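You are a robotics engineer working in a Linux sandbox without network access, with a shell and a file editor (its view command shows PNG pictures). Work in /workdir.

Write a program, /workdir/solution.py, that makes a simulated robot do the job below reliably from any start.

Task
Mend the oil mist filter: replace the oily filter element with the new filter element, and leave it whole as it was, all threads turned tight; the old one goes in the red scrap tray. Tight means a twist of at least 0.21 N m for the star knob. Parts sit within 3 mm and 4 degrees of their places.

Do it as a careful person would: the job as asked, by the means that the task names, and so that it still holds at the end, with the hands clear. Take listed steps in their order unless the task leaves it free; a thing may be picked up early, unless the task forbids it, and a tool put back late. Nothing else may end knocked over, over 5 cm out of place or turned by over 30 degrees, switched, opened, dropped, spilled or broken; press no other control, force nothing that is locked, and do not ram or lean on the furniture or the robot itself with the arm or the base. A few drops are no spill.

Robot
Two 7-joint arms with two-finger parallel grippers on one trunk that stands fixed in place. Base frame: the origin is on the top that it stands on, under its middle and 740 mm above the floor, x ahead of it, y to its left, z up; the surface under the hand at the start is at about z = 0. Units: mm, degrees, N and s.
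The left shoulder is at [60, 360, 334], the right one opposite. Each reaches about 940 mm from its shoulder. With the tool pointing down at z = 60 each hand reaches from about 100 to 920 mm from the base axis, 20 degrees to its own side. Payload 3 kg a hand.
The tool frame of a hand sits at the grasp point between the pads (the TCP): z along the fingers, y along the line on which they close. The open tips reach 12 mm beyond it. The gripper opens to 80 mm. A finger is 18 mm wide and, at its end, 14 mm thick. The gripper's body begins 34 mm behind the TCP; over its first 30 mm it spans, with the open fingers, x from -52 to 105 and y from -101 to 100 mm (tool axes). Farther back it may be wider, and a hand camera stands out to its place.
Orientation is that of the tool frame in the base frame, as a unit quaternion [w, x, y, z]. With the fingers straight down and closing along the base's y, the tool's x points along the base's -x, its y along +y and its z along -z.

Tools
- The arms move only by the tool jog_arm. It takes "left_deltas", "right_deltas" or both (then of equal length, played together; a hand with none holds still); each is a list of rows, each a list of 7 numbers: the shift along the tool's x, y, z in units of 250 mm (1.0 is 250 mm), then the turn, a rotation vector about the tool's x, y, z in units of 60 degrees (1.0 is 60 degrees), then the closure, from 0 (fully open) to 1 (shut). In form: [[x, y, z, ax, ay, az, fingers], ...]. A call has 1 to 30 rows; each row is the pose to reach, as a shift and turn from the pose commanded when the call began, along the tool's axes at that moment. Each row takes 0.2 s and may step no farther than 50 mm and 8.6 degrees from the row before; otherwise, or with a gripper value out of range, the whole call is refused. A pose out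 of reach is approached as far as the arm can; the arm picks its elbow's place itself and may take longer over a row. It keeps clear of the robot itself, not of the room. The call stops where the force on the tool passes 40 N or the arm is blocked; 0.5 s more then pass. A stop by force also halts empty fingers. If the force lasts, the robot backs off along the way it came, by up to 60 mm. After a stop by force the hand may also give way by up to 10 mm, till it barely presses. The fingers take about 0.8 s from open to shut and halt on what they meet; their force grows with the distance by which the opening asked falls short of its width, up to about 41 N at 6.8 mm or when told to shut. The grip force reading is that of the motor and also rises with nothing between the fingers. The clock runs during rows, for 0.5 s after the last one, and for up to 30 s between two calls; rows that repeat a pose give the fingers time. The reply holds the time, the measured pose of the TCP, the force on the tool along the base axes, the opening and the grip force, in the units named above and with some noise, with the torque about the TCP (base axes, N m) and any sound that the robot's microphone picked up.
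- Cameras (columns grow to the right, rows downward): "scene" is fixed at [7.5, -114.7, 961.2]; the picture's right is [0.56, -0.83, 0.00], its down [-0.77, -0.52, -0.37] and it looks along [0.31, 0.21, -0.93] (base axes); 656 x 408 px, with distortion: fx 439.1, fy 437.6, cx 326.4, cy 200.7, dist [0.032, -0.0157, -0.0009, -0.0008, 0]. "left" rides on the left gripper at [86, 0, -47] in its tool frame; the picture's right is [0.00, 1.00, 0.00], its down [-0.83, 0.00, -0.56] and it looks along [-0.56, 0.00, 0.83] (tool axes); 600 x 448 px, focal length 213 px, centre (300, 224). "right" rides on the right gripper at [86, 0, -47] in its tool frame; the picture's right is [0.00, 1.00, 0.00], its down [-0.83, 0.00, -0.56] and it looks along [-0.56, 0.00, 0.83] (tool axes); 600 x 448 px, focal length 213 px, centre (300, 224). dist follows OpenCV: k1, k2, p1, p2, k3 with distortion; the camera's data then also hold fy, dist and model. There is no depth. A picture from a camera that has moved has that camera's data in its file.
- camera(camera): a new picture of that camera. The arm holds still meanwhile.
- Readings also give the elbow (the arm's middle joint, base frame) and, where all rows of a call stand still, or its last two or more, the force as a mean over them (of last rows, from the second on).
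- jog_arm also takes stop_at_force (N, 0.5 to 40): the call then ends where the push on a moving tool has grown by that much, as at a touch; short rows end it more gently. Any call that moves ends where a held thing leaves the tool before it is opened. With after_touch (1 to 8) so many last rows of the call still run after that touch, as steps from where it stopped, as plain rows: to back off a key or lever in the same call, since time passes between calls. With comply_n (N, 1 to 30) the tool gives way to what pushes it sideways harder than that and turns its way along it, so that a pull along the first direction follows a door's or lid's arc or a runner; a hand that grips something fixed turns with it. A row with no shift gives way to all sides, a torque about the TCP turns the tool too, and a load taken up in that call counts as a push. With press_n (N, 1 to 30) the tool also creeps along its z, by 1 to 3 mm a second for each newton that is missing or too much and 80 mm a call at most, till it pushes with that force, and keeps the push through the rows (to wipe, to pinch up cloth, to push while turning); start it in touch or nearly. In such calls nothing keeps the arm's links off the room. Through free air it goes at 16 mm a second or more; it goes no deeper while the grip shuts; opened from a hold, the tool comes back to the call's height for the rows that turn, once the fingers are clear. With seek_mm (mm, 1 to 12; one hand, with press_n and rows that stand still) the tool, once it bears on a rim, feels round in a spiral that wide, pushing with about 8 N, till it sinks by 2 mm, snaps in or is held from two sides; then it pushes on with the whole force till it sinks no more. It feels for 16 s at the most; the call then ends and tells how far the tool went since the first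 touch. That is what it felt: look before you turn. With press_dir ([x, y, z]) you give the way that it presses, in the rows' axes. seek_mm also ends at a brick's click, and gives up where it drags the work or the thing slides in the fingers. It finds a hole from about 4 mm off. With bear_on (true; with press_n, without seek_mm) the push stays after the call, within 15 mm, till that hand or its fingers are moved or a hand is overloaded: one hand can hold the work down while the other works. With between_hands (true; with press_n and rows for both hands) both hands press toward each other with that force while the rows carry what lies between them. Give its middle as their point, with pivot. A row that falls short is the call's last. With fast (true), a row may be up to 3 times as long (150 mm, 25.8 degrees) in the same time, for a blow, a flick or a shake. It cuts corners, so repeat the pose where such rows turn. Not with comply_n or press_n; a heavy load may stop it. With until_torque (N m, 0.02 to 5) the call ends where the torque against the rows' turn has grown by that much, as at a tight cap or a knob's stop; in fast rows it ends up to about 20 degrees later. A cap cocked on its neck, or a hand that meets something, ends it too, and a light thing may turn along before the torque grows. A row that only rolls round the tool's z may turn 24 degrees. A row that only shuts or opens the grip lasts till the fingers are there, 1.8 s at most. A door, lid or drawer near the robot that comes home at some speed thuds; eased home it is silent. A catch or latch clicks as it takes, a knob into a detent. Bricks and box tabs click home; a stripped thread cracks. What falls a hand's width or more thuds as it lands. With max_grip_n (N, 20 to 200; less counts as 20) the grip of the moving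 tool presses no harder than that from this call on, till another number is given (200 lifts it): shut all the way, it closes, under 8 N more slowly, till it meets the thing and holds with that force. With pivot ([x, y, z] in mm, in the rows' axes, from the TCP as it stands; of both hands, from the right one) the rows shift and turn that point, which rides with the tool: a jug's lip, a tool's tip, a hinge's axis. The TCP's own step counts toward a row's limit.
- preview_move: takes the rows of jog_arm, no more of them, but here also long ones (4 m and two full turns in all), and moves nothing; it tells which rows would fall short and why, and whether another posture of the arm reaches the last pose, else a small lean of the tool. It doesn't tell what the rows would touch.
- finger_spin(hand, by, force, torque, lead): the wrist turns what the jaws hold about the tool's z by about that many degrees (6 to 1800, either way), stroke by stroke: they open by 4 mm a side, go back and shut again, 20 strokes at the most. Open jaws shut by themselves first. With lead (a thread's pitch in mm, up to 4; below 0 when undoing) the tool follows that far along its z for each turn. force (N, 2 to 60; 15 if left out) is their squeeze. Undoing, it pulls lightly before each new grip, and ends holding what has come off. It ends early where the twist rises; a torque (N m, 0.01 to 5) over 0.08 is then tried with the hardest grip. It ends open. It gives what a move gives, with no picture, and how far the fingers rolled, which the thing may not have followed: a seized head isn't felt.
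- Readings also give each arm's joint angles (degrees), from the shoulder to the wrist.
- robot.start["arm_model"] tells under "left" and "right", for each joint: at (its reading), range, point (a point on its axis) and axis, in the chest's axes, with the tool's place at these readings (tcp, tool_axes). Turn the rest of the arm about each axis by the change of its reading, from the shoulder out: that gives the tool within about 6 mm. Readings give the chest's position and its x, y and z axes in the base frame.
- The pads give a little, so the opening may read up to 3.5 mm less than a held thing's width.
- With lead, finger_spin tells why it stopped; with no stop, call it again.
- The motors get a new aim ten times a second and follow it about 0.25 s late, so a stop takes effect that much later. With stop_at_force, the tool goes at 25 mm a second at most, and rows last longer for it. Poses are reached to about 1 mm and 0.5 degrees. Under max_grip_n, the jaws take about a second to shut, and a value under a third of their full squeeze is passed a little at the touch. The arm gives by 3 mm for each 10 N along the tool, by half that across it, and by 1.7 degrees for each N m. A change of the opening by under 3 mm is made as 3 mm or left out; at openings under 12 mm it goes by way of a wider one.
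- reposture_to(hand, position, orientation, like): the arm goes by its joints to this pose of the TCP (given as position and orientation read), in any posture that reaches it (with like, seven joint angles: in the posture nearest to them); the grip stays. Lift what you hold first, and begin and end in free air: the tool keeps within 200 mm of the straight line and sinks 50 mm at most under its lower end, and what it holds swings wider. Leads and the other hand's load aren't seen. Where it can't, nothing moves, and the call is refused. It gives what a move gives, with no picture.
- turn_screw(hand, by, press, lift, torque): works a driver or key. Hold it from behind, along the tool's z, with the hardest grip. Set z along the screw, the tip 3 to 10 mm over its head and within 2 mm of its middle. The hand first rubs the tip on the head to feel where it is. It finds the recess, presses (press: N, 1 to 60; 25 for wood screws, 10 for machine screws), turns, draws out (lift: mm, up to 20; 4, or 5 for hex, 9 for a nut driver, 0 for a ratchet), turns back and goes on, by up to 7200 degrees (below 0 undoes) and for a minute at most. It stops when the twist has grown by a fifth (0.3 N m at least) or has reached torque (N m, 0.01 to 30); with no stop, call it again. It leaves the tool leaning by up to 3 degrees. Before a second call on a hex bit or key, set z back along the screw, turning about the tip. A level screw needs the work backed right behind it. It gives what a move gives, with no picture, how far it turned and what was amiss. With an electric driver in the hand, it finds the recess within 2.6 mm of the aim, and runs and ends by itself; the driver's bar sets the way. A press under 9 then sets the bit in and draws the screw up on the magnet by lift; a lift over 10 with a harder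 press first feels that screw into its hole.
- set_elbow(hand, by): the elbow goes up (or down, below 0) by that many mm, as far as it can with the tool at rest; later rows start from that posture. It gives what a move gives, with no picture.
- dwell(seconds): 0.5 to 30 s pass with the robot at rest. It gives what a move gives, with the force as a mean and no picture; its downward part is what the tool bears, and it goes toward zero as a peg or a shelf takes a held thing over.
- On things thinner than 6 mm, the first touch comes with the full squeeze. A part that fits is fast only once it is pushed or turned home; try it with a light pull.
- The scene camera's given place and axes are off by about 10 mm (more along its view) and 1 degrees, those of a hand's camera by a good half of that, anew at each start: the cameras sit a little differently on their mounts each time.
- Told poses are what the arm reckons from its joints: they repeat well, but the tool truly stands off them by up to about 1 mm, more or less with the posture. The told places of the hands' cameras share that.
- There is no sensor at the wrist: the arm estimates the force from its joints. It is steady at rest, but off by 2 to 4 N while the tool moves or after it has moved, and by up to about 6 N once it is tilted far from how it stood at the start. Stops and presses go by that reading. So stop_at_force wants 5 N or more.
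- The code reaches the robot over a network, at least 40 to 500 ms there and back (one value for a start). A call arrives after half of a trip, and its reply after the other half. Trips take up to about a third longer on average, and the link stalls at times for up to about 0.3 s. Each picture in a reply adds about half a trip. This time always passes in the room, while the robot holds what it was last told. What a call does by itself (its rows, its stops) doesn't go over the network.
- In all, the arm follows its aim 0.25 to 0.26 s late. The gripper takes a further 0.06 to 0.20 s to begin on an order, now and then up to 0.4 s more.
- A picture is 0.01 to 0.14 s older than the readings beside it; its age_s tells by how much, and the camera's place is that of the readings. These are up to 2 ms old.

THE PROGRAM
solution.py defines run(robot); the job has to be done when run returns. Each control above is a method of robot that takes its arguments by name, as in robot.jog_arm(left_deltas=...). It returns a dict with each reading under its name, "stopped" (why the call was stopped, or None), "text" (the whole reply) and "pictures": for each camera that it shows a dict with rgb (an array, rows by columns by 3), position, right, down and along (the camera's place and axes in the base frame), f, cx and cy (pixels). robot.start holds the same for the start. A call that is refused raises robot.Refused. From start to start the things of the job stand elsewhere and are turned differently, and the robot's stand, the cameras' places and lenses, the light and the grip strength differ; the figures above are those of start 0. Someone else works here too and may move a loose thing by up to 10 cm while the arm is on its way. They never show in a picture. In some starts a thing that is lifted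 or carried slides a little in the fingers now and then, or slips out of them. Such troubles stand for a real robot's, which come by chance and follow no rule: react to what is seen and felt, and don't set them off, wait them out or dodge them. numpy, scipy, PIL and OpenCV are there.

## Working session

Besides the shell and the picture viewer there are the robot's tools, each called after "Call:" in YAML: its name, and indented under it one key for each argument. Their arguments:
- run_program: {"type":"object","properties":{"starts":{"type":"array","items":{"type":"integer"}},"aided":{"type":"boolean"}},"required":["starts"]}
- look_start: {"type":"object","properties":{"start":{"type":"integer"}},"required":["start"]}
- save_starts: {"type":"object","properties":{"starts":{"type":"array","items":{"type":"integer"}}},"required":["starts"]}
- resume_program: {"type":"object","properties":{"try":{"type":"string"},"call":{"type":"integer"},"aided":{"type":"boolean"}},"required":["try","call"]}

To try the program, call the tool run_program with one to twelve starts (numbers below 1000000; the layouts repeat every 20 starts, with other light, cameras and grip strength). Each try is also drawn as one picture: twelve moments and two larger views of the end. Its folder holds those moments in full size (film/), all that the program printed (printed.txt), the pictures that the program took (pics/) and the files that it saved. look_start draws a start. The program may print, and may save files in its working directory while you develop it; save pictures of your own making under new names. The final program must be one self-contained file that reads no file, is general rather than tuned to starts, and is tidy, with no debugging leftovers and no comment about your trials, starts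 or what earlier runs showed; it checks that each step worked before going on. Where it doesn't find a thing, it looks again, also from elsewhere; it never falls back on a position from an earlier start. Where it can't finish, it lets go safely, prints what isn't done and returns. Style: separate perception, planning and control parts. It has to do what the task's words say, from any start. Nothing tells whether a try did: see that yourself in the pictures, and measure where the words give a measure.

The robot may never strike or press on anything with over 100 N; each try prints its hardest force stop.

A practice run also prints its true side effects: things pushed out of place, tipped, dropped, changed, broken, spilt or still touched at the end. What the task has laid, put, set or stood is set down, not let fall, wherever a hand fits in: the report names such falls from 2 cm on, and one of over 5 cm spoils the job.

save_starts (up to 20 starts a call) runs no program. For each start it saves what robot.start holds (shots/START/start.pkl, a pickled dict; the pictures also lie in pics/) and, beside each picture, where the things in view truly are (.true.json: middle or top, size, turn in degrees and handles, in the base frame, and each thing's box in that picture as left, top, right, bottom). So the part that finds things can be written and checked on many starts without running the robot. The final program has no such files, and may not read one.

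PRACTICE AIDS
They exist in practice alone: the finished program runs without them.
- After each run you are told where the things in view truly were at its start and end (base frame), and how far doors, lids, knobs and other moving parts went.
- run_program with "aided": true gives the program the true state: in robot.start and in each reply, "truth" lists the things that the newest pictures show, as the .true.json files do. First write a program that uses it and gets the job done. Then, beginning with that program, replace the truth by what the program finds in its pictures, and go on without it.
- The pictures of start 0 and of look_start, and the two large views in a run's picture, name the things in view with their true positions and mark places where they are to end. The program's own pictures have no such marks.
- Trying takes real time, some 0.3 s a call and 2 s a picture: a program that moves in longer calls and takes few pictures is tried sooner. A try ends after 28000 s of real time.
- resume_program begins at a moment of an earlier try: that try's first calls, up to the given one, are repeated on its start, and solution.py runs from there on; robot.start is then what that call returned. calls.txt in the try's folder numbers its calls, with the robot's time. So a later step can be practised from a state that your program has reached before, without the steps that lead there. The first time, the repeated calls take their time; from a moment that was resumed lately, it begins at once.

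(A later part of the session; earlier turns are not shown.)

```bash
cd /workdir; cat src/d_planning.py
```

```text
# ---------------------------------------------------------------------------------- planning

HOVER = 165.0               # height of the grasp point for looking down and for travel
MARGINS = (2, 8, 16, 26)    # clearances of the hand that plans are ranked by
PITCHES = np.arange(-45, 66, 5.0)


@dataclass
class Reach:
    """Where an arm works well: in a ring round its shoulder, off the other one, and within its wrist's range."""
    shoulder: np.ndarray
    side: int

    def mid_yaw(self, places):
        return bearing(np.asarray(places)[..., :2] - self.shoulder) + 45 * self.side

    def covers(self, places):
        return abs(distance(places, self.shoulder) - 520) < 204

    def allows(self, stances):
        wrists = stances[:, :3] - 200 * tool_pose(stances)[:, :3, 2]
        apart = distance(wrists, self.shoulder * (1, -1)) > 225
        return self.covers(wrists) & apart & (abs(stances[:, 3] - self.mid_yaw(stances)) < 123)

    def strain(self, stances):
        """A cost for a twisted wrist and for a hand that leans toward the shoulder."""
        twist = stances[:, 3] - self.mid_yaw(stances)
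        inward = np.sin(np.radians(stances[:, 4])) * -np.cos(np.radians(twist + 45 * self.side))
        return 0.02 * abs(twist) + 30 * inward.clip(0)

    def arc(self, start, goal):
        """The stances from start to goal on a way that bends round the shoulder."""
        path = line(start, goal, 25)
        radii = np.linspace(distance(start, self.shoulder), distance(goal, self.shoulder), len(path) + 1)[1:]
        path[:, :2] = self.shoulder + (path[:, :2] - self.shoulder) * (radii / distance(path, self.shoulder))[:, None]
        return path


def hand_points(*openings):
    """Points all over the outside of the hand, in the tool frame."""
    boxes = dict.fromkeys(ranges for opening in openings for ranges in hand_boxes(opening))
    points = []
    for ranges in boxes:
        spacing = 10 if ranges[2][0] >= -PALM else 18
        spans = [np.linspace(*ends, int(np.ceil(abs(ends[1] - ends[0]) / spacing)) + 1) for ends in ranges]
        grid = lattice(*spans)
        points.append(grid[np.isin(grid[:, 0], ranges[0]) | np.isin(grid[:, 1], ranges[1]) | (grid[:, 2] == ranges[2][1])])
    return np.vstack(points)


def at_cells(grid, places):
    cells = np.rint((places[..., :2] - TABLE[0, 0]) / CELL).astype(int)
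    return grid[cells[..., 0].clip(0, grid.shape[0] - 1), cells[..., 1].clip(0, grid.shape[1] - 1)]


def footprint(corners):
    mask = np.zeros(TABLE.shape[:2], np.uint8)
    cells = np.rint(16 * (corners[:, 1::-1] - TABLE[0, 0, ::-1]) / CELL).astype(np.int32)
    return cv2.fillConvexPoly(mask, cv2.convexHull(cells), 1, shift=4) > 0


class Room:
    """A height map of all that the hand must keep clear of while it handles a part."""

    def __init__(self, scene, part=None, tray_filled=False):
        heights = scene.surroundings.copy()
        if scene.tray.pose is not None:
            heights[footprint(moved(scene.tray.pose, scene.tray.corners))] = scene.tray.height
            load = scene.old.height if tray_filled else 0
            heights[footprint(moved(scene.tray.pose, scene.tray.corners * 0.88))] = TRAY_FLOOR + load
        for corners in solids_of(scene.besides(part, scene.tray)):
            heights = np.maximum(heights, footprint(corners) * corners[:, 2].max())
        self.free = ndimage.distance_transform_edt(heights == 0) * CELL
        self.grown = []
        for margin in MARGINS:
            cells = steps(margin, CELL)
            grown = cv2.dilate(heights, np.uint8(np.hypot(cells, cells[:, None]) <= margin + 1))
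            self.grown.append(grown + np.where(grown > PLATE_TOP + 1, min(margin, 8), 1))

    def lowest(self, stances, points, level):
        """For each stance the least height at which points that ride with the tool keep a margin."""
        offsets = np.float32(points) @ np.float32(tool_pose(stances)[:, :3, :3]).transpose(0, 2, 1)
        return (at_cells(self.grown[level], stances[:, None, :2] + offsets[..., :2]) - offsets[..., 2]).max(1)

    def clearance(self, stances, points):
        """The widest margin that each stance keeps on its way straight down; 0 if it keeps none."""
        margins, left = np.zeros(len(stances)), np.arange(len(stances))
        for level, margin in enumerate(MARGINS):
            if len(left):
                batches = np.array_split(left, len(left) // 1000 + 1)
                left = left[np.concatenate([self.lowest(stances[b], points, level) <= stances[b, 2] for b in batches])]
                margins[left] = margin
        return margins


def merit_of(margins):
    return np.where(margins > 0, margins - 20 * (margins == MARGINS[0]), -np.inf)


def ranked(stances, scores):
    """Indices of the usable stances, best first, without the near doubles of better ones."""
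    order = np.argsort(-scores)[:np.isfinite(scores).sum()]
    _, first = np.unique(np.rint(stances[order] / (60, 60, 1000, 15, 15)), axis=0, return_index=True)
    return order[np.sort(first)][:30]


def route(reach, room, hub, start, goal, points):
    """The stances of a safe way: straight up, by way of the hub unless the goal is near, straight down."""
    corners = [start, goal]
    if distance(start, goal) > 30 or abs(goal[3] - start[3]) > 20:
        corners[1:1] = [np.array([*hub, 0, yaw, 0]) for yaw in (start[3], goal[3])]
    corners = np.array(corners) * (1, 1, 0, 1, 1)
    way = np.vstack([corners[:1], *(reach.arc(one, other) for one, other in zip(corners, corners[1:]))])
    least = np.maximum(room.lowest(way, points, 2) + 10, HOVER)
    least[[0, -1]] = np.maximum(least[[0, -1]], (start[2], goal[2]))
    rows_apart = abs(np.subtract.outer(range(len(way)), range(len(way))))
    way[:, 2] = (least - 20 * (rows_apart - 1).clip(0)).max(1)
    path = np.vstack([line(start, way[0], 25), way, line(way[-1], goal, 25)])
    return path[abs(np.diff(path, axis=0, prepend=[start])).max(1) > 0.5]


@dataclass
class Option:
    stance: np.ndarray
    score: float


@dataclass
class Grasp(Option):
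    in_hand: np.ndarray   # the part's pose in the tool frame
    width: float          # None where the part will shift as the fingers close
    opening: float
    plain: bool           # upright and from straight above, as it must be held to go on the rod


def plain_grasp(part, yaw):
    stance = np.array([*part.at(part.grip[0]), yaw, 0])
    return Grasp(stance, 0, frame((0, 0, part.grip[0]), turned(0, 180)), part.grip[1], part.opening, True)


def best_pitch(part, in_hand):
    """The pitch at which a held part is set down most upright, and the tilt that it has then."""
    pitches = np.arange(PITCHES[0], PITCHES[-1] + 1)
    up = turned(0, pitches + 180)[:, 2]
    hand = np.vstack([lattice(*ranges) for ranges in hand_boxes(part.opening)])
    clear = (hand @ up.T).min(0) > (moved(in_hand, part.corners) @ up.T).min(0) + 3
    upward = up @ in_hand[:3, 2]
    tilts = np.degrees(np.arccos(np.clip(abs(upward) if part.reversible else upward, -1, 1)))
    best = np.argmin(tilts + 0.2 * abs(pitches) + 1000 * ~clear)
    return pitches[best], tilts[best]


def plan_grasps(reach, room, part):
    """Grasps of a loose part, best first: plain ones, else those that help most to stand it up."""
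    mid_yaw = reach.mid_yaw(part.middle)
    yaws = wrapped(bearing(part.pose[:3, 2]) + np.arange(0, 360, 15), mid_yaw)
    grasps = [plain_grasp(part, yaw) for yaw in yaws] if part.tilt < UPRIGHT else []
    for yaw in yaws:
        across = turned(yaw)[:, 1]
        square = abs(across @ part.pose[:3, 2]) < 0.17
        width = np.ptp(part.corners @ (across @ part.pose[:3, :3]))
        if width > FULL_OPENING - 8:
            continue
        for waist, pitch, rise in product(part.waists if square else [part.height / 2], PITCHES, (0, 4, 8, 11)):
            stance = np.array([*part.at(waist) + (0, 0, rise), yaw, pitch])
            in_hand = inverse(tool_pose(stance)) @ part.pose
            x, _, z = moved(in_hand, (0, 0, waist))
            if abs(x) > 7 or z > 10 or moved(in_hand, part.corners)[:, 2].min() < 3 - PALM:
                continue
            cost = 40 + rise + 0.15 * abs(pitch) + (0.6 * best_pitch(part, in_hand)[1] if square else 90)
            opening = min(round(width) + 20, FULL_OPENING)
            grasps.append(Grasp(stance, -cost, in_hand, width if square else None, opening, False))
    stances, openings = np.array([grasp.stance for grasp in grasps]), np.array([grasp.opening for grasp in grasps])
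    margins, usable = np.zeros(len(grasps)), reach.allows(stances)
    for opening in np.unique(openings[usable]):
        chosen = usable & (openings == opening)
        margins[chosen] = room.clearance(stances[chosen], hand_points(opening, opening - 20))
    scores = [grasp.score for grasp in grasps] + merit_of(margins) - reach.strain(stances)
    return [replace(grasps[i], score=scores[i]) for i in ranked(stances, scores)]


def plan_set_downs(reach, room, part, in_hand, places, merits):
    """Options for setting a held part down with its middle over one of the places, best first."""
    pitch, tilt = best_pitch(part, in_hand)
    twists = np.arange(-120, 121, 15)
    places, merits = np.repeat(places, len(twists), 0), np.repeat(merits, len(twists))
    yaws = reach.mid_yaw(places) + np.resize(twists, len(places))
    axes = turned(yaws, pitch + 180)
    stances = np.c_[places - axes @ moved(in_hand, (0, 0, part.height / 2)), yaws, np.full(len(yaws), pitch)]
    stances[:, 2] = places[:, 2] - (moved(in_hand, part.corners) @ axes[0, 2]).min()
    usable = reach.allows(stances) & reach.covers(places)
    margins = np.zeros(len(stances))
    margins[usable] = room.clearance(stances[usable], hand_points(part.opening))
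    radial = abs(np.einsum("ni,ni->n", axes @ in_hand[:3, 2], turned(reach.mid_yaw(places) - 45 * reach.side)[:, :, 0]))
    scores = merits + merit_of(margins) - reach.strain(stances) - 15 * radial * (tilt > 30)
    return [Option(stances[i], scores[i]) for i in ranked(stances, scores)]


def free_places(scene, room, part, reaches):
    """Places on the table where a part can wait, with merits for room, nearness and easy reach."""
    places = at_height(scene.axis + lattice(steps(260, 20), steps(260, 20)), 0)
    spare = at_cells(room.free, places) - part.radius
    shoulders = np.array([distance(places, reach.shoulder) for reach in reaches])
    shared = (shoulders.min(0) > 330) & (shoulders.max(0) < 700)
    merits = 0.5 * spare.clip(0, 55) - 0.06 * distance(places, scene.axis) + 12 * shared
    usable = (spare > 15) & (shoulders.min(0) > 250) & (places[:, 0] > 110)
    return places[usable], merits[usable]


def tray_places(scene):
    offsets = lattice(steps(24, 12), steps(14, 14), [TRAY_FLOOR])
    return moved(scene.tray.pose, offsets), -0.3 * distance(offsets, (0, 0))


def plan_lookouts(reach, room, hub, place, height, twist):
    """Stances to look down from, over a place or else as near to it as there is room."""
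    places = np.linspace(place[:2], hub, 6)
    stances = np.c_[at_height(places, height), reach.mid_yaw(places) + twist, np.zeros(len(places))]
    usable = reach.allows(stances) & (room.clearance(stances, hand_points(FULL_OPENING)) >= 16)
    return list(stances[usable])
```

```bash
cd /workdir; cat src/f_job.py
```

```text
class Job:
    """The steps of the job; one hand works while the other is parked."""

    def __init__(self, robot):
        self.hands = [Hand(robot, name) for name in ("left", "right")]
        self.hand, self.scene = self.hands[0], Scene()
        self.held = self.grasp = None
        self.blocked = []
        scene = self.scene
        self.to_do = [
            ("find the things of the job", self.prepare),
            *((f"take off the {part.name}", partial(self.persist, self.lay_aside, part))
              for part in (scene.knob, scene.dome, scene.disc)),
            ("put the oily element in the scrap tray", partial(self.persist, self.scrap, scene.old)),
            *((f"fit the {part.name}", partial(self.persist, self.mount, part))
              for part in (scene.new, scene.disc, scene.dome)),
            ("screw the star knob tight", partial(self.persist, self.screw_on, scene.knob))]

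    def work(self):
        while self.to_do:
            self.to_do[0][1]()
            self.to_do.pop(0)

    def persist(self, step, part):
        """Repeats a step till it reports success; after a mishap the part is first looked for."""
        lost = False
        for _ in range(ATTEMPTS):
            try:
                if lost:
                    self.recover(part)
                    lost = False
                if step(part):
                    return
            except Mishap as mishap:
                print(f"The {part.name}: {mishap}.")
                lost = True
        raise Failure(f"too many attempts with the {part.name}")

    # Getting about

    def route_to(self, goal):
        hand, points = self.hand, hand_points(FULL_OPENING)
        if self.held:
            points = np.vstack([points, moved(self.grasp.in_hand, self.held.corners)])
        room = Room(self.scene, self.held)
        return route(hand.reach, room, self.scene.axis, hand.stance, np.array(goal, float), points)

    def go(self, goal):
        """Goes to a stance in free air; an arm that falls short gets a second chance in a better posture."""
        hand = self.hand
        for _ in range(2):
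            path = self.route_to(goal)
            arrived = not len(path) or hand.follow(path)
            if not arrived and hand.reading["stopped"]:
                break
            hand.straighten()
            if arrived:
                return
        self.blocked.append((hand, np.array(goal)))
        raise Mishap("the hand was stopped on its way")

    def go_over(self, stance):
        self.go([*stance[:2], max(HOVER, stance[2] + 60), *stance[3:]])

    def reachable(self, stance):
        if any(hand is self.hand and distance(goal, stance) < 20 and abs(goal[3] - stance[3]) < 20
               for hand, goal in self.blocked):
            return False
        path = self.route_to(stance)
        return not len(path) or self.hand.can_follow(path)

    def sweep(self, hand, goal):
        """Moves a hand high above everything."""
        top = np.array([*hand.stance[:2], HIGH, *hand.stance[3:]])
        hand.glide(top)
        hand.follow(hand.reach.arc(hand.stance, np.array([*goal[:2], HIGH, *goal[3:]])))
        hand.glide(goal)

    def park(self, hand):
        self.sweep(hand, [*hand.reach.shoulder + (285, -165 * hand.reach.side), HIGH, 0, 0])
        hand.straighten()

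    def use(self, hand):
        if hand is not self.hand:
            self.go([*self.scene.axis, 300, self.hand.reach.mid_yaw(self.scene.axis) - 45 * self.hand.reach.side, 0])
            self.park(self.hand)
            self.hand = hand
            self.sweep(hand, [*self.scene.axis, 300, hand.reach.mid_yaw(self.scene.axis) - 45 * hand.reach.side, 0])
            hand.straighten()
            if hand.filter_pose is not None:
                self.scene.base.pose = hand.filter_pose

    def choose(self, plan, hands, accept=bool):
        """The best of a plan's options that one of the hands can reach; that hand is put to work."""
        plans = [(options, hand) for hand in hands if (options := plan(hand.reach))]
        for options, hand in sorted(plans, key=lambda entry: -entry[0][0].score - 12 * (entry[1] is self.hand)):
            self.use(hand)
            for option in options:
                if self.reachable(option.stance) and accept(option):
                    return option
        return None

    def choose_place(self, part, grasp):
        room = Room(self.scene, part, tray_filled=True)
        places = free_places(self.scene, room, part, [hand.reach for hand in self.hands])
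        return self.choose(lambda reach: plan_set_downs(reach, room, part, grasp.in_hand, *places), [self.hand])

    def choose_tray_place(self, part, grasp, hands):
        room, places = Room(self.scene, part), tray_places(self.scene)
        return self.choose(lambda reach: plan_set_downs(reach, room, part, grasp.in_hand, *places), hands)

    # Looking

    def survey(self, ahead=330, yaw=0, pitch=25):
        views = []
        for across in (-180, 0, 180):
            self.sweep(self.hand, [ahead, across * self.hand.reach.side, HIGH, yaw, pitch])
            views.append(self.hand.look())
        return views

    def survey_from_beyond(self):
        return self.survey(450, 150 * self.hand.reach.side, 0)

    def look_around(self, place, height):
        views = []
        for twist in (-110, 0, 110):
            stances = plan_lookouts(self.hand.reach, Room(self.scene), self.scene.axis, place, height, twist)
            stance = next(filter(self.reachable, stances), None)
            if stance is not None:
                with suppress(Mishap):
                    self.go(stance)
                views.append(self.hand.look())
        return views or [self.hand.look()]

    def seek(self, thing, finder, lookouts):
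        """Gives a thing the pose that a finder sees best, trying one lookout after the other."""
        fits = []
        for lookout in lookouts:
            fits.append(finder(lookout()))
            if fits[-1].support > thing.clear:
                break
        else:
            fits.append(best_of(fits))
        if fits[-1].support < thing.clear - 0.15:
            raise Failure(f"the {thing.name} is nowhere to be seen")
        thing.pose = fits[-1].pose

    def gauge_filter(self):
        """Calibrates the working hand's camera on the filter, and with it that hand's idea of the rod."""
        hand, base = self.hand, self.scene.base
        middle = hand.reach.mid_yaw(base.foot)
        for _ in range(2):
            views = []
            for height, twists in ((250, (-90, 90)), (130, (120, 40, -40, -120))):
                for twist in twists:
                    if not hand.glide([*self.scene.axis, height, middle + twist, 0]):
                        raise Failure("the hand was stopped over the filter")
                    views.append(hand.look())
                fit = calibrate(views, base.pose)
                base.pose = fit.pose
            hand.to_height(HOVER + 40)
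            if fit.support > 0.62:
                hand.filter_pose = fit.pose
                return
        raise Failure("the filter's place cannot be measured")

    def prepare(self):
        scene, (first, second) = self.scene, self.hands
        self.park(second)
        views = self.survey()
        lookouts = [lambda: views, self.survey_from_beyond, partial(self.survey, 430)]
        self.seek(scene.base, find_filter, lookouts)
        self.sweep(first, [*scene.axis, 300, first.reach.mid_yaw(scene.axis), 0])
        first.straighten()
        self.gauge_filter()
        for part in (scene.knob, scene.dome, scene.disc, scene.old):
            part.pose = scene.seat_of(part)
        views += self.survey_from_beyond()
        self.sweep(first, [*scene.axis, 300, first.reach.mid_yaw(scene.axis), 0])
        lookouts[1] = partial(self.look_around, scene.axis, 300)
        self.seek(scene.tray, lambda views: find_tray(views, scene), lookouts)
        self.seek(scene.new, lambda views: find_standing(views, scene, scene.new), lookouts)
        scene.surroundings = carve_surroundings(views, scene)
        self.use(second)
        self.gauge_filter()

    def recover(self, part):
        """Gets the hand empty and clear, and finds out where a part is now."""
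        scene, hand = self.scene, self.hand
        if hand.held_width:
            hand.to_height(hand.stance[2] + 10, 5)
            self.set_aside(part)
            return
        self.held = None
        last = hand.position
        hand.fingers(FULL_OPENING)
        hand.to_height(max(hand.stance[2], HOVER + 30), 12)
        part.pose = None
        self.seek(part, lambda views: find_anyhow(views, scene, part, [scene.grounded(last)]),
                  [partial(self.look_around, last, 210), partial(self.look_around, scene.axis, 300), self.survey])
        if distance(part.middle, last) > 60 or hand.stance[2] > 250:
            fit = find_anyhow(self.look_around(part.middle, 200), scene, part, [(*part.middle[:2], part.bottom)])
            if fit.support > part.clear:
                part.pose = fit.pose

    def confirm(self, thing, views, within=np.inf):
        """Checks that a resting thing is about where it is believed to be, and gives its measured pose."""
        fit = track(views, self.scene, thing)
        if fit.support < PRESENT or distance(fit.pose[:3, 3], thing.foot) > within:
            raise Mishap("it is not where it was expected")
        return fit.pose

    def confirm_on_rod(self, part):
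        fit = track_on_rod([self.hand.look()], self.scene, part)
        if fit.support < PRESENT:
            raise Mishap("it is not on the rod")
        part.pose = fit.pose

    # Handling

    def close_on(self, part, width):
        """Meets the part gently, then squeezes."""
        for force in sorted({GENTLE_GRIP, part.squeeze}):
            self.hand.fingers(0, max_grip_n=force)
        if self.hand.opening < 8 or (width and abs(self.hand.opening - width) > 4.5):
            raise Mishap("the fingers did not close on it as they should")

    def hold(self, part, grasp):
        self.held, self.grasp, self.hand.held_width = part, grasp, self.hand.opening

    def lift(self, height):
        if not self.hand.to_height(height, 10):
            self.release()
            raise Mishap("it did not come up freely")

    def release(self):
        """Lets go, with the part's pose taken from the hand's."""
        self.held.pose = self.hand.pose @ self.grasp.in_hand
        self.held, self.hand.held_width = None, None
        self.hand.fingers(self.grasp.opening)

    def reach_down(self, grasp):
        if self.hand.feel_down(grasp.stance[2]) and self.hand.position[2] > grasp.stance[2] + 3:
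            raise Mishap("the hand met something on its way down")

    def take_off(self, part):
        """Takes a part off the rod."""
        hand, scene = self.hand, self.scene
        yaw = hand.reach.mid_yaw(scene.axis) - (STROKE / 2 if part is scene.knob else 0)
        self.go([*scene.axis, HOVER, yaw, 0])
        self.confirm_on_rod(part)
        if scene.seated(part):
            part.pose = scene.seat_of(part)
        grasp = plain_grasp(part, yaw)
        hand.fingers(grasp.opening)
        hand.glide(grasp.stance + (0, 0, 25, 0, 0), 12)
        self.reach_down(grasp)
        self.close_on(part, grasp.width)
        if part is scene.knob:
            self.unscrew(part)
        self.hold(part, grasp)
        self.lift(ROD_TOP + 20 + part.grip[0])

    def pick_up(self, part):
        """Takes a part that is loose, after a look from above and another from close by."""
        room = Room(self.scene, part)
        grasp = self.choose(lambda reach: plan_grasps(reach, room, part), self.hands,
                            lambda grasp: grasp.plain or self.choose_place(part, grasp))
        if grasp is None:
            raise Failure(f"there is no way to take hold of the {part.name}")
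        hand = self.hand
        self.go_over(grasp.stance)
        hand.fingers(FULL_OPENING)
        believed, part.pose = part.foot, self.confirm(part, [hand.look()])
        if distance(part.foot, believed) > 5:
            return self.pick_up(part)
        grasp.stance[:2] += (part.foot - believed)[:2]
        hand.fingers(grasp.opening)
        hand.glide([*grasp.stance[:2], *hand.stance[2:]])
        hand.to_height(grasp.stance[2] + 45, 15)
        self.confirm(part, [hand.look()], within=5)
        hand.centre(grasp.stance[:2])
        self.reach_down(grasp)
        self.close_on(part, grasp.width)
        self.hold(part, grasp)
        self.lift(hand.stance[2] + 40)

    def take(self, part):
        scene = self.scene
        if self.held is part:
            return
        if scene.seated(part) or (part is scene.knob and scene.on_rod(part)):
            self.take_off(part)
        else:
            self.pick_up(part)

    def put_down(self, stance):
        """Lowers the held part from over a stance till it stands, lets go, and checks that it stayed."""
        hand, part = self.hand, self.held
        hand.to_height(stance[2] + 25, 15)
        hand.feel_down(stance[2] - 12)
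        self.release()
        part.pose = part.resting(self.scene.grounded(part.middle))
        hand.to_height(hand.stance[2] + 40, 10)
        if self.grasp.plain:
            self.go_over(stance)
            part.pose = self.confirm(part, [hand.look()])
        else:
            self.recover(part)

    def set_aside(self, part):
        place = self.choose_place(part, self.grasp)
        if place is None:
            raise Failure(f"there is no free place for the {part.name}")
        self.go_over(place.stance)
        self.put_down(place.stance)

    def insert(self, part, yaw, depth):
        """Lowers the held part onto the rod, feeling round its axis; tells whether its foot got down to depth."""
        hand, scene = self.hand, self.scene
        self.go([*scene.axis, max(ROD_TOP + 25 + part.grip[0], HOVER), yaw, 0])
        fit = track_in_hand(hand.look(), part, self.grasp.in_hand)
        hang = (inverse(hand.pose) @ fit.pose)[2, 3]
        if fit.support < PRESENT:
            return False
        if abs(hang - part.grip[0]) < 2:
            hang = part.grip[0]
        self.grasp.in_hand[2, 3] = hang
        hand.to_height(ROD_TOP + 6 + hang, 10)
        for offset in [(0, 0), *cylinder(1.4, 0, 0)[::8, :2]]:
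            hand.glide([*scene.axis + offset, *hand.stance[2:]])
            hand.centre(scene.axis + offset)
            for force in (7, 10, 14, 14):
                hand.feel_down(part.seat + hang - 5, force)
                foot = hand.position[2] - hang
                if foot < depth:
                    return True
                if foot > part.mouth - 4:
                    break
                hand.glide([*hand.position, yaw, 0])
            hand.to_height(part.mouth + 4 + hang, 5)
        self.lift(ROD_TOP + 20 + hang)
        return False

    # The knob's thread

    def comes_off(self):
        """Pulls lightly on the gripped knob; it stays lifted if it follows."""
        hand = self.hand
        start = hand.position[2]
        hand.to_height(hand.stance[2] + 3, 1.5)
        if hand.position[2] - start > 2.2:
            return True
        hand.to_height(hand.stance[2] - 3)
        return False

    def regrip(self, knob, yaw):
        hand = self.hand
        hand.fingers(knob.opening)
        hand.glide([*self.scene.axis, *hand.stance[2:4], 0])
        hand.turn(yaw - hand.stance[3])
        self.close_on(knob, knob.grip[1])

    def unscrew(self, knob):
        start = self.hand.stance[3]
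        for _ in range(16):
            self.hand.turn(STROKE)
            if self.comes_off():
                return
            self.regrip(knob, start)
        raise Failure("the star knob does not come off")

    def screw_down(self, knob):
        """Turns the knob that sits at the start of the thread till it is tight."""
        hand, idle_twists = self.hand, [0.0]
        start = hand.stance[3]
        for stroke in range(18):
            if hand.turn(-STROKE, 12, until_torque=TIGHT):
                idle_twists.append(hand.twist)
            else:
                self.regrip(knob, start)
                if self.tighten(np.median(idle_twists)):
                    return
            if stroke == 2 and self.comes_off():
                hand.feel_down(hand.stance[2] - 6)
                raise Mishap("its thread did not take")
            self.regrip(knob, start)
        raise Mishap("it does not get tight")

    def tighten(self, idle_twist):
        """Turns the gripped knob in small steps; tells whether it came to bear the full twist."""
        twists = []
        while len(twists) < 40 and self.hand.turn(-3):
            twists.append(self.hand.twist - idle_twist)
            if sum(twists[-4:]) / 4 > TIGHT:
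                return True
        return False

    # The steps; each tells whether it is done

    def lay_aside(self, part):
        if not self.scene.on_table(part):
            self.take(part)
            self.set_aside(part)
        return self.scene.on_table(part)

    def scrap(self, part):
        scene = self.scene
        if scene.in_tray(part):
            return True
        if self.choose_tray_place(part, plain_grasp(part, 0), self.hands) is None:
            raise Failure("the scrap tray is out of reach")
        self.take(part)
        for _ in range(3):
            place = self.choose_tray_place(part, self.grasp, [self.hand])
            if place is None:
                break
            self.go_over(place.stance)
            if self.tray_stays() and self.hand.to_height(place.stance[2] + 45, 15) and self.tray_stays():
                self.put_down(place.stance)
                return scene.in_tray(part)
            self.seek(scene.tray, lambda views: find_tray(views, scene),
                      [partial(self.look_around, scene.tray.foot, 260)])
        self.set_aside(part)
        return False

    def tray_stays(self):
        scene, part = self.scene, self.held
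        part.pose = self.hand.pose @ self.grasp.in_hand
        fit = track([self.hand.look()], scene, scene.tray)
        return fit.support > PRESENT and distance(fit.pose[:3, 3], scene.tray.foot) < 10

    def take_plainly(self, part):
        """Takes a part that stands on the table; one that does not is first set down there."""
        standing = self.scene.on_table(part)
        self.take(part)
        return standing and self.grasp.plain

    def mount(self, part):
        scene = self.scene
        if scene.seated(part):
            return True
        if self.take_plainly(part) and self.insert(part, self.hand.reach.mid_yaw(scene.axis), part.seat + 3):
            self.release()
            self.hand.to_height(HOVER, 10)
            self.confirm_on_rod(part)
            return scene.seated(part)
        self.set_aside(part)
        return False

    def screw_on(self, knob):
        scene = self.scene
        if self.take_plainly(knob) and self.insert(knob, self.hand.reach.mid_yaw(scene.axis) + STROKE / 2, THREAD_START + 1.7):
            self.held, self.hand.held_width = None, None
            self.screw_down(knob)
            self.hand.fingers(knob.opening)
            self.hand.to_height(HOVER, 10)
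            self.confirm_on_rod(knob)
            return scene.seated(knob)
        self.set_aside(knob)
        return False

    def withdraw(self):
        """Leaves the hand empty and clear; what it holds is set down first."""
        hand = self.hand
        if hand.held_width:
            with suppress(Mishap, Failure):
                self.set_aside(self.held)
        with suppress(Mishap):
            if hand.held_width:
                hand.feel_down(15)
        hand.held_width = None
        hand.fingers(FULL_OPENING)
        hand.to_height(max(hand.stance[2], 300), 15)


def run(robot):
    job = Job(robot)
    try:
        job.work()
    except (Failure, Mishap, robot.Refused) as reason:
        print(f"Stopped: {reason}. Not done: {'; '.join(step for step, _ in job.to_do)}.")
    job.withdraw()
```

```bash
cd /workdir; cat src/e_hand.py
```

```text
# ----------------------------------------------------------------------------------- control

WRIST_GIVE = 1.7      # degrees for each N m
HIGH = 420.0          # height of the grasp point over all that stands on the table
STROKE = 240.0        # turn of the knob at one grip
TIGHT = 0.42          # twist that the knob is turned to: twice the least, as it is felt only roughly
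ATTEMPTS = 14


class Mishap(Exception):
    """A step went otherwise than expected; it can be tried again after a new look."""


class Failure(Exception):
    """The job cannot go on."""


class Hand:
    """One arm with its gripper and camera, moved to absolute stances."""

    def __init__(self, robot, name):
        self.robot, self.name, self.reading = robot, name, robot.start
        shoulder = np.add(robot.start["arm_model"][name]["point"][0], robot.start["chest position"])[:2]
        self.reach = Reach(shoulder, 1 if name == "right" else -1)
        self.camera = Camera(robot.start["pictures"][name], self.pose)
        self.stance, self.aim = stance_of(self.pose, 0), self.pose
        self.closure = 1 - min(self.opening / FULL_OPENING, 1)
        self.held_width = None
        self.jolted = True    # since a stop, the aim is known only roughly
        self.filter_pose = None

    @property
    def position(self):
        return np.array(self.reading[self.name + "_position"], float)

    @property
    def pose(self):
        w, x, y, z = self.reading[self.name + "_orientation"]
        return frame(self.position, Rotation.from_quat([x, y, z, w]).as_matrix())

    @property
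    def opening(self):
        return self.reading[self.name + "_width"]

    @property
    def twist(self):
        """The twist against a tightening turn: the mean of the told one and of what the wrist's give shows."""
        lag = stance_of(self.pose, self.stance[3])[3] - self.stance[3]
        return (self.reading[self.name + "_moment"][2] + lag / WRIST_GIVE) / 2

    def look(self):
        return View(self.camera, self.robot.camera(camera=self.name)["pictures"][self.name], self.opening)

    def _rows(self, stances):
        """Stances as shifts and turns from the present aim, with the turns counted on past a half turn."""
        poses = inverse(self.aim) @ tool_pose(stances)
        turns = Rotation.from_matrix(poses[:, :3, :3]).as_rotvec(degrees=True)
        for before, turn in zip(turns, turns[1:]):
            if np.linalg.norm(turn - before) > 180:
                turn *= 1 - 360 / np.linalg.norm(turn)
        return {self.name + "_deltas": np.c_[poses[:, :3, 3] / 250, turns / 60, np.full(len(poses), self.closure)].tolist()}

    def _note(self, reading, goal):
        """Takes in the reply to a move toward a stance; tells whether the move ran to its end."""
        self.reading = reading
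        whole = not reading["stopped"] and "out of reach" not in reading["text"]
        if whole:
            self.stance, self.aim = goal, tool_pose(goal)
        else:
            self.stance, self.aim = stance_of(self.pose, (self.stance[3] + goal[3]) / 2), self.pose
            self.jolted = True
        if self.held_width and (self.opening < 0.6 * self.held_width or "left the tool" in reading["text"]):
            self.held_width = None
            raise Mishap("it slipped out of the fingers")
        return whole

    def can_follow(self, path):
        picked = np.unique(np.linspace(0, len(path) - 1, 25).round().astype(int))
        return "short" not in self.robot.preview_move(**self._rows(path[picked]))["text"]

    def follow(self, path, **options):
        """Moves through stances, one a row, and rests at the last; tells whether that was reached."""
        path = np.vstack([path, path[-1:]])
        while len(path):
            too_far = np.append(abs(path[:, 3:] - self.stance[3:]).sum(1) > 170, True)
            count = min(np.argmax(too_far), 30)
            if not self._note(self.robot.jog_arm(**self._rows(path[:count]), **options), path[count - 1]):
                return False
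            path = path[count:]
        return True

    def glide(self, goal, step=25, **options):
        return self.follow(line(self.stance, goal, step), **options)

    def to_height(self, height, step=25, **options):
        return self.glide([*self.stance[:2], height, *self.stance[3:]], step, **options)

    def feel_down(self, height, force=7):
        """Sinks slowly to a height or till it touches; tells whether it touched."""
        x, y, _, yaw, pitch = self.stance
        if self.to_height(height, 3, stop_at_force=force):
            return False
        if "row's line" in self.reading["text"]:
            self.stance = np.array([x, y, self.position[2], yaw, pitch])
            self.aim = tool_pose(self.stance)
        return True

    def centre(self, place):
        """Takes out what the joints fall short of a place by."""
        for _ in range(3):
            miss = place - self.position[:2]
            if np.linalg.norm(miss) < 0.3:
                break
            self.glide(self.stance + (*miss, 0, 0, 0))

    def turn(self, angle, step=20, **options):
        """Turns the upright tool along the knob's thread, undoing it above 0; tells whether it got there."""
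        goal = self.stance + (0, 0, angle / 360 * THREAD_PITCH * bool(self.closure == 1), angle, 0)
        return self._note(self.robot.jog_arm(**self._rows(line(self.stance, goal, 25, step)), **options), goal)

    def fingers(self, opening, **options):
        self.closure = 1 - opening / FULL_OPENING
        self._note(self.robot.jog_arm(**self._rows(np.array([self.stance] * 2)), **options), self.stance)

    def pause(self, seconds):
        self.reading = self.robot.dwell(seconds=seconds)

    def straighten(self):
        """Swings the elbow back over the arm's own plane, by steps so small that the tool keeps its place."""
        x, y, z, w = Rotation.from_matrix(tool_pose(self.stance)[:3, :3]).as_quat().tolist()
        with suppress(self.robot.Refused):
            for _ in range(8):
                joints = np.array(self.reading[self.name + "_joint angles"])
                if abs(joints[2]) < 18 and not self.jolted:
                    break
                joints[[0, 2]] += np.clip(joints[2], -15, 15) * np.array([1, -1])
                self.jolted = False
                self._note(self.robot.reposture_to(hand=self.name, position=self.stance[:3].tolist(),
                                                   orientation=[w, x, y, z], like=joints.tolist()), self.stance)
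```

```bash
cd /workdir; cat src/a_geometry.py src/b_models.py
```

```text
"""Mends the oil mist filter: swaps its element, builds it up again and tightens the star knob.

Perception fits outline models to the pictures of the hand cameras, planning keeps the hand
clear of a height map of the table, and control checks each step by sight and by touch.
Units are mm, degrees, N and N m; a stance is a tool pose as (x, y, z, yaw, pitch).
"""
from contextlib import suppress
from dataclasses import dataclass, replace
from functools import cached_property, partial
from itertools import product

import cv2
import numpy as np
from scipy import ndimage
from scipy.spatial.transform import Rotation


# ---------------------------------------------------------------------------------- geometry

def frame(position=(0, 0, 0), axes=np.eye(3)):
    matrix = np.eye(4)
    matrix[:3, :3], matrix[:3, 3] = axes, position
    return matrix


def inverse(pose):
    return frame(-pose[:3, 3] @ pose[:3, :3], pose[:3, :3].T)


def moved(pose, points):
    return np.asarray(points, float) @ pose[:3, :3].T + pose[:3, 3]


def turned(yaw, tilt=0.0):
    """Axes that are tilted about y and then turned about the vertical."""
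    angles = np.stack(np.broadcast_arrays(yaw, tilt), -1)
    return Rotation.from_euler("ZY", angles, degrees=True).as_matrix()


def nudge(change):
    """The pose for a small shift and rotation vector."""
    return frame(change[:3], Rotation.from_rotvec(change[3:], degrees=True).as_matrix())


def bearing(vector):
    return np.degrees(np.arctan2(vector[..., 1], vector[..., 0]))


def wrapped(angle, about=0.0):
    return about + (angle - about + 180) % 360 - 180


def distance(one, other):
    """The level distance between points."""
    return np.linalg.norm(np.asarray(one)[..., :2] - np.asarray(other)[..., :2], axis=-1)


def lattice(*axes):
    return np.array(list(product(*axes)), float)


def steps(reach, step):
    """Evenly spaced values from -reach to reach."""
    return np.arange(-(reach // step), reach // step + 1) * float(step)


def cylinder(radius, low, high):
    angle = np.linspace(0, 2 * np.pi, 48, endpoint=False)
    return np.array([(radius * np.cos(a), radius * np.sin(a), z) for z in {low, high} for a in angle])


def tool_pose(stance):
    """At yaw 0 the camera is on the robot's side of the hand; a pitch above 0 lifts that side."""
    stance = np.asarray(stance, float)
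    pose = np.zeros(stance.shape[:-1] + (4, 4))
    pose[..., :3, :3] = turned(stance[..., 3], stance[..., 4] + 180)
    pose[..., :3, 3], pose[..., 3, 3] = stance[..., :3], 1
    return pose


def stance_of(pose, near_yaw):
    yaw = wrapped(bearing(pose[:3, 1]) - 90, near_yaw)
    along = pose[:3, 2] @ turned(yaw)
    return np.array([*pose[:3, 3], yaw, np.degrees(np.arctan2(-along[0], -along[2]))])


def line(start, goal, step, turn=7.5):
    """The stances after start that lead straight to goal."""
    way = np.asarray(goal, float) - start
    count = max(np.linalg.norm(way[:3]) / step, np.linalg.norm(way[3:]) / turn, 1)
    return np.linspace(start, goal, int(np.ceil(count)) + 1)[1:]


# ------------------------------------------------------------------------------------ models

FULL_OPENING = 80.0
PALM = 34.0           # from the grasp point back to the gripper's body
GENTLE_GRIP = 20.0
PLATE_TOP = 9.0
TRAY_FLOOR = 4.0
ROD_TOP = 120.5
THREAD_START = 115.6  # height of the knob's foot where its thread begins to take
THREAD_PITCH = 1.0
UPRIGHT = 10.0        # the most tilt at which a part counts as standing

CELL = 4.0
TABLE = np.stack(np.meshgrid(np.arange(-60, 760, CELL), np.arange(-560, 560, CELL), indexing="ij"), -1)


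@dataclass(eq=False)
class Thing:
    """Convex solids over a foot at z = 0, each with the weight that its outline has in a fit.

    A solid of weight 0 only hides others, and one of a weight between 0 and 1 is clear.
    """
    name: str
    radius: float
    height: float
    solids: list
    pose: np.ndarray = None
    clear: float = 0.62   # support of a fit that leaves no doubt about it
    orange: bool = False
    reversible: bool = False

    @property
    def foot(self):
        return self.pose[:3, 3]

    @property
    def middle(self):
        return self.at(self.height / 2)

    @property
    def tilt(self):
        return np.degrees(np.arccos(np.clip(self.pose[2, 2], -1, 1)))

    @property
    def bottom(self):
        return moved(self.pose, self.corners)[:, 2].min()

    @cached_property
    def corners(self):
        return np.vstack([corners for corners, _ in self.solids])

    def at(self, height):
        return moved(self.pose, (0, 0, height))

    def resting(self, place, yaw=0.0, tilt=0.0):
        """The pose with the middle over place and the lowest point as high as place."""
        axes = turned(yaw, tilt)
        offset = (*axes[:2, 2] * self.height / 2, (self.corners @ axes[2]).min())
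        return frame(np.subtract(place, offset), axes)


@dataclass(eq=False)
class Part(Thing):
    """A round part that goes on the filter's rod."""
    seat: float = 0.0    # height of its foot in the whole filter
    mouth: float = 0.0   # height of its foot where its bore meets what it goes onto
    grip: tuple = ()     # height over its foot and width where it is taken upright
    waists: tuple = ()   # the heights at which it is widest, for other grasps
    tilts: tuple = ()    # the tilts at which it comes to rest on a level top
    squeeze: float = 200.0

    @property
    def opening(self):
        return min(2 * self.radius + 24, FULL_OPENING)

    def rests(self, place, tilts):
        """Poses at a place, with the axis at each of the tilts in all directions."""
        return [self.resting(place, yaw, tilt) for tilt in tilts
                for yaw in np.linspace(0, 360, max(round(24 * np.sin(np.radians(tilt))), 1), endpoint=False)]


def filter_base():
    return Thing("filter", 55, 39, [
        (cylinder(3, 39, ROD_TOP), 0), (cylinder(35, 9, 39), 0), (lattice((-13, 13), (-57, 57), (10, 33)), 0),
        (lattice((-48.5, -36.7), (-44.4, 44.4), (9,)), 1), (lattice((-49, 49), (-69, 69), (0, PLATE_TOP)), 1)],
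        clear=0.55)


def whole_filter():
    return Thing("filter", 55, 135, [
        (cylinder(17.5, 121, 135), 0), (cylinder(8, 110, 121), 0),
        (cylinder(28.8, 106, 110), 1), (cylinder(28.5, 39, 106), 0), *filter_base().solids[1:]])


def scrap_tray():
    rounded = [cylinder(8, 0, 28) + (x, y, 0) for x, y in lattice((-57, 57), (-47, 47))]
    return Thing("scrap tray", 55, 28, [(np.vstack(rounded), 1)])


def star_knob():
    head = np.vstack([cylinder(15.7, 13, 23.7), cylinder(14, 26, 26)])
    return Part("star knob", 16.5, 26, [(head, 1), (cylinder(7.4, 0, 13), 1)], clear=0.5,
                seat=109, mouth=ROD_TOP, grip=(19, 31.5), waists=(19,), tilts=(0, 57, 90, 180))


def filter_dome():
    lid = [(cylinder(3.5, 76, 76), 1), (cylinder(28.8, 72.2, 76), 1)]
    return Part("dome", 29.3, 76, [*lid, (cylinder(29.3, 0, 72.2), 0.6)],
                seat=34, mouth=ROD_TOP - 72.2, grip=(66, 57.5), waists=(62, 38, 14), tilts=(0, 90, 180),
                squeeze=GENTLE_GRIP)


def pressure_disc():
    bore = [(cylinder(3.25, 20, 20), 1), (cylinder(3.25, 0, 0), 1)]
    body = [(cylinder(8.9, 7.7, 20), 1), (cylinder(22.3, 5, 7.7), 1), (cylinder(9.3, 0, 5), 1)]
    return Part("pressure disc", 22.3, 20, bore + body, orange=True,
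                seat=85, mouth=ROD_TOP, grip=(22, 16.5), waists=(6.4,), tilts=(0, 137, 180))


def filter_element(name):
    bore = [(cylinder(10.5, 56, 56), 1), (cylinder(10.5, 0, 0), 1)]
    body = [(cylinder(22, 52.4, 56), 1), (cylinder(21.6, 3.6, 52.4), 1), (cylinder(22, 0, 3.6), 1)]
    return Part(name, 22, 56, bore + body, reversible=True,
                seat=34, mouth=39, grip=(55, 43), waists=(44, 28, 12), tilts=(0, 90))


def hand_boxes(opening):
    """The hand as ranges along the tool's axes: both fingers, then body, camera and wrist."""
    half = opening / 2
    fingers = [((-10, 10), (side * half, side * (half + width)), heights)
               for side in (-1, 1) for width, heights in ((15, (-12, 12)), (27, (-PALM, -12)))]
    return fingers + [((-35, 35), (-101, 101), (-45, -PALM)), ((-52, 35), (-101, 101), (-100, -45)),
                      ((35, 105), (-30, 30), (-80, -50)), ((-60, 60), (-60, 60), (-220, -100))]


class Scene:
    """What is known of the things of the job; a pose is None till its thing has been found."""

    def __init__(self):
        self.base, self.tray = filter_base(), scrap_tray()
        self.knob, self.dome, self.disc = star_knob(), filter_dome(), pressure_disc()
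        self.old, self.new = filter_element("oily element"), filter_element("new element")
        self.parts = [self.knob, self.dome, self.disc, self.old, self.new]
        self.surroundings = np.zeros(TABLE.shape[:2])

    @property
    def axis(self):
        return self.base.foot[:2]

    @property
    def workplace(self):
        """The cells of the table on which a loose part is looked for."""
        return (distance(TABLE, self.axis) < 400) & ~ndimage.binary_dilation(self.surroundings > 0, iterations=3)

    def besides(self, *excluded):
        return [thing for thing in (self.base, self.tray, *self.parts)
                if thing not in excluded and thing.pose is not None]

    def seat_of(self, part):
        return frame((*self.axis, part.seat))

    def on_rod(self, part):
        return distance(part.foot, self.axis) < 5 and part.tilt < UPRIGHT and part.foot[2] > part.seat - 5

    def seated(self, part):
        return self.on_rod(part) and part.foot[2] < part.seat + 2.5 and part.tilt < 4

    def over_tray(self, place):
        x, y, _ = moved(inverse(self.tray.pose), place)
        return abs(x) < 55 and abs(y) < 45

    def grounded(self, place):
        """The point of the table or of the tray's floor that lies under a place."""
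        return np.array([*place[:2], TRAY_FLOOR * self.over_tray(place)])

    def in_tray(self, part):
        return self.over_tray(part.middle) and part.middle[2] < 38

    def on_table(self, part):
        return part.tilt < UPRIGHT and part.bottom < 3 and not self.in_tray(part)
```

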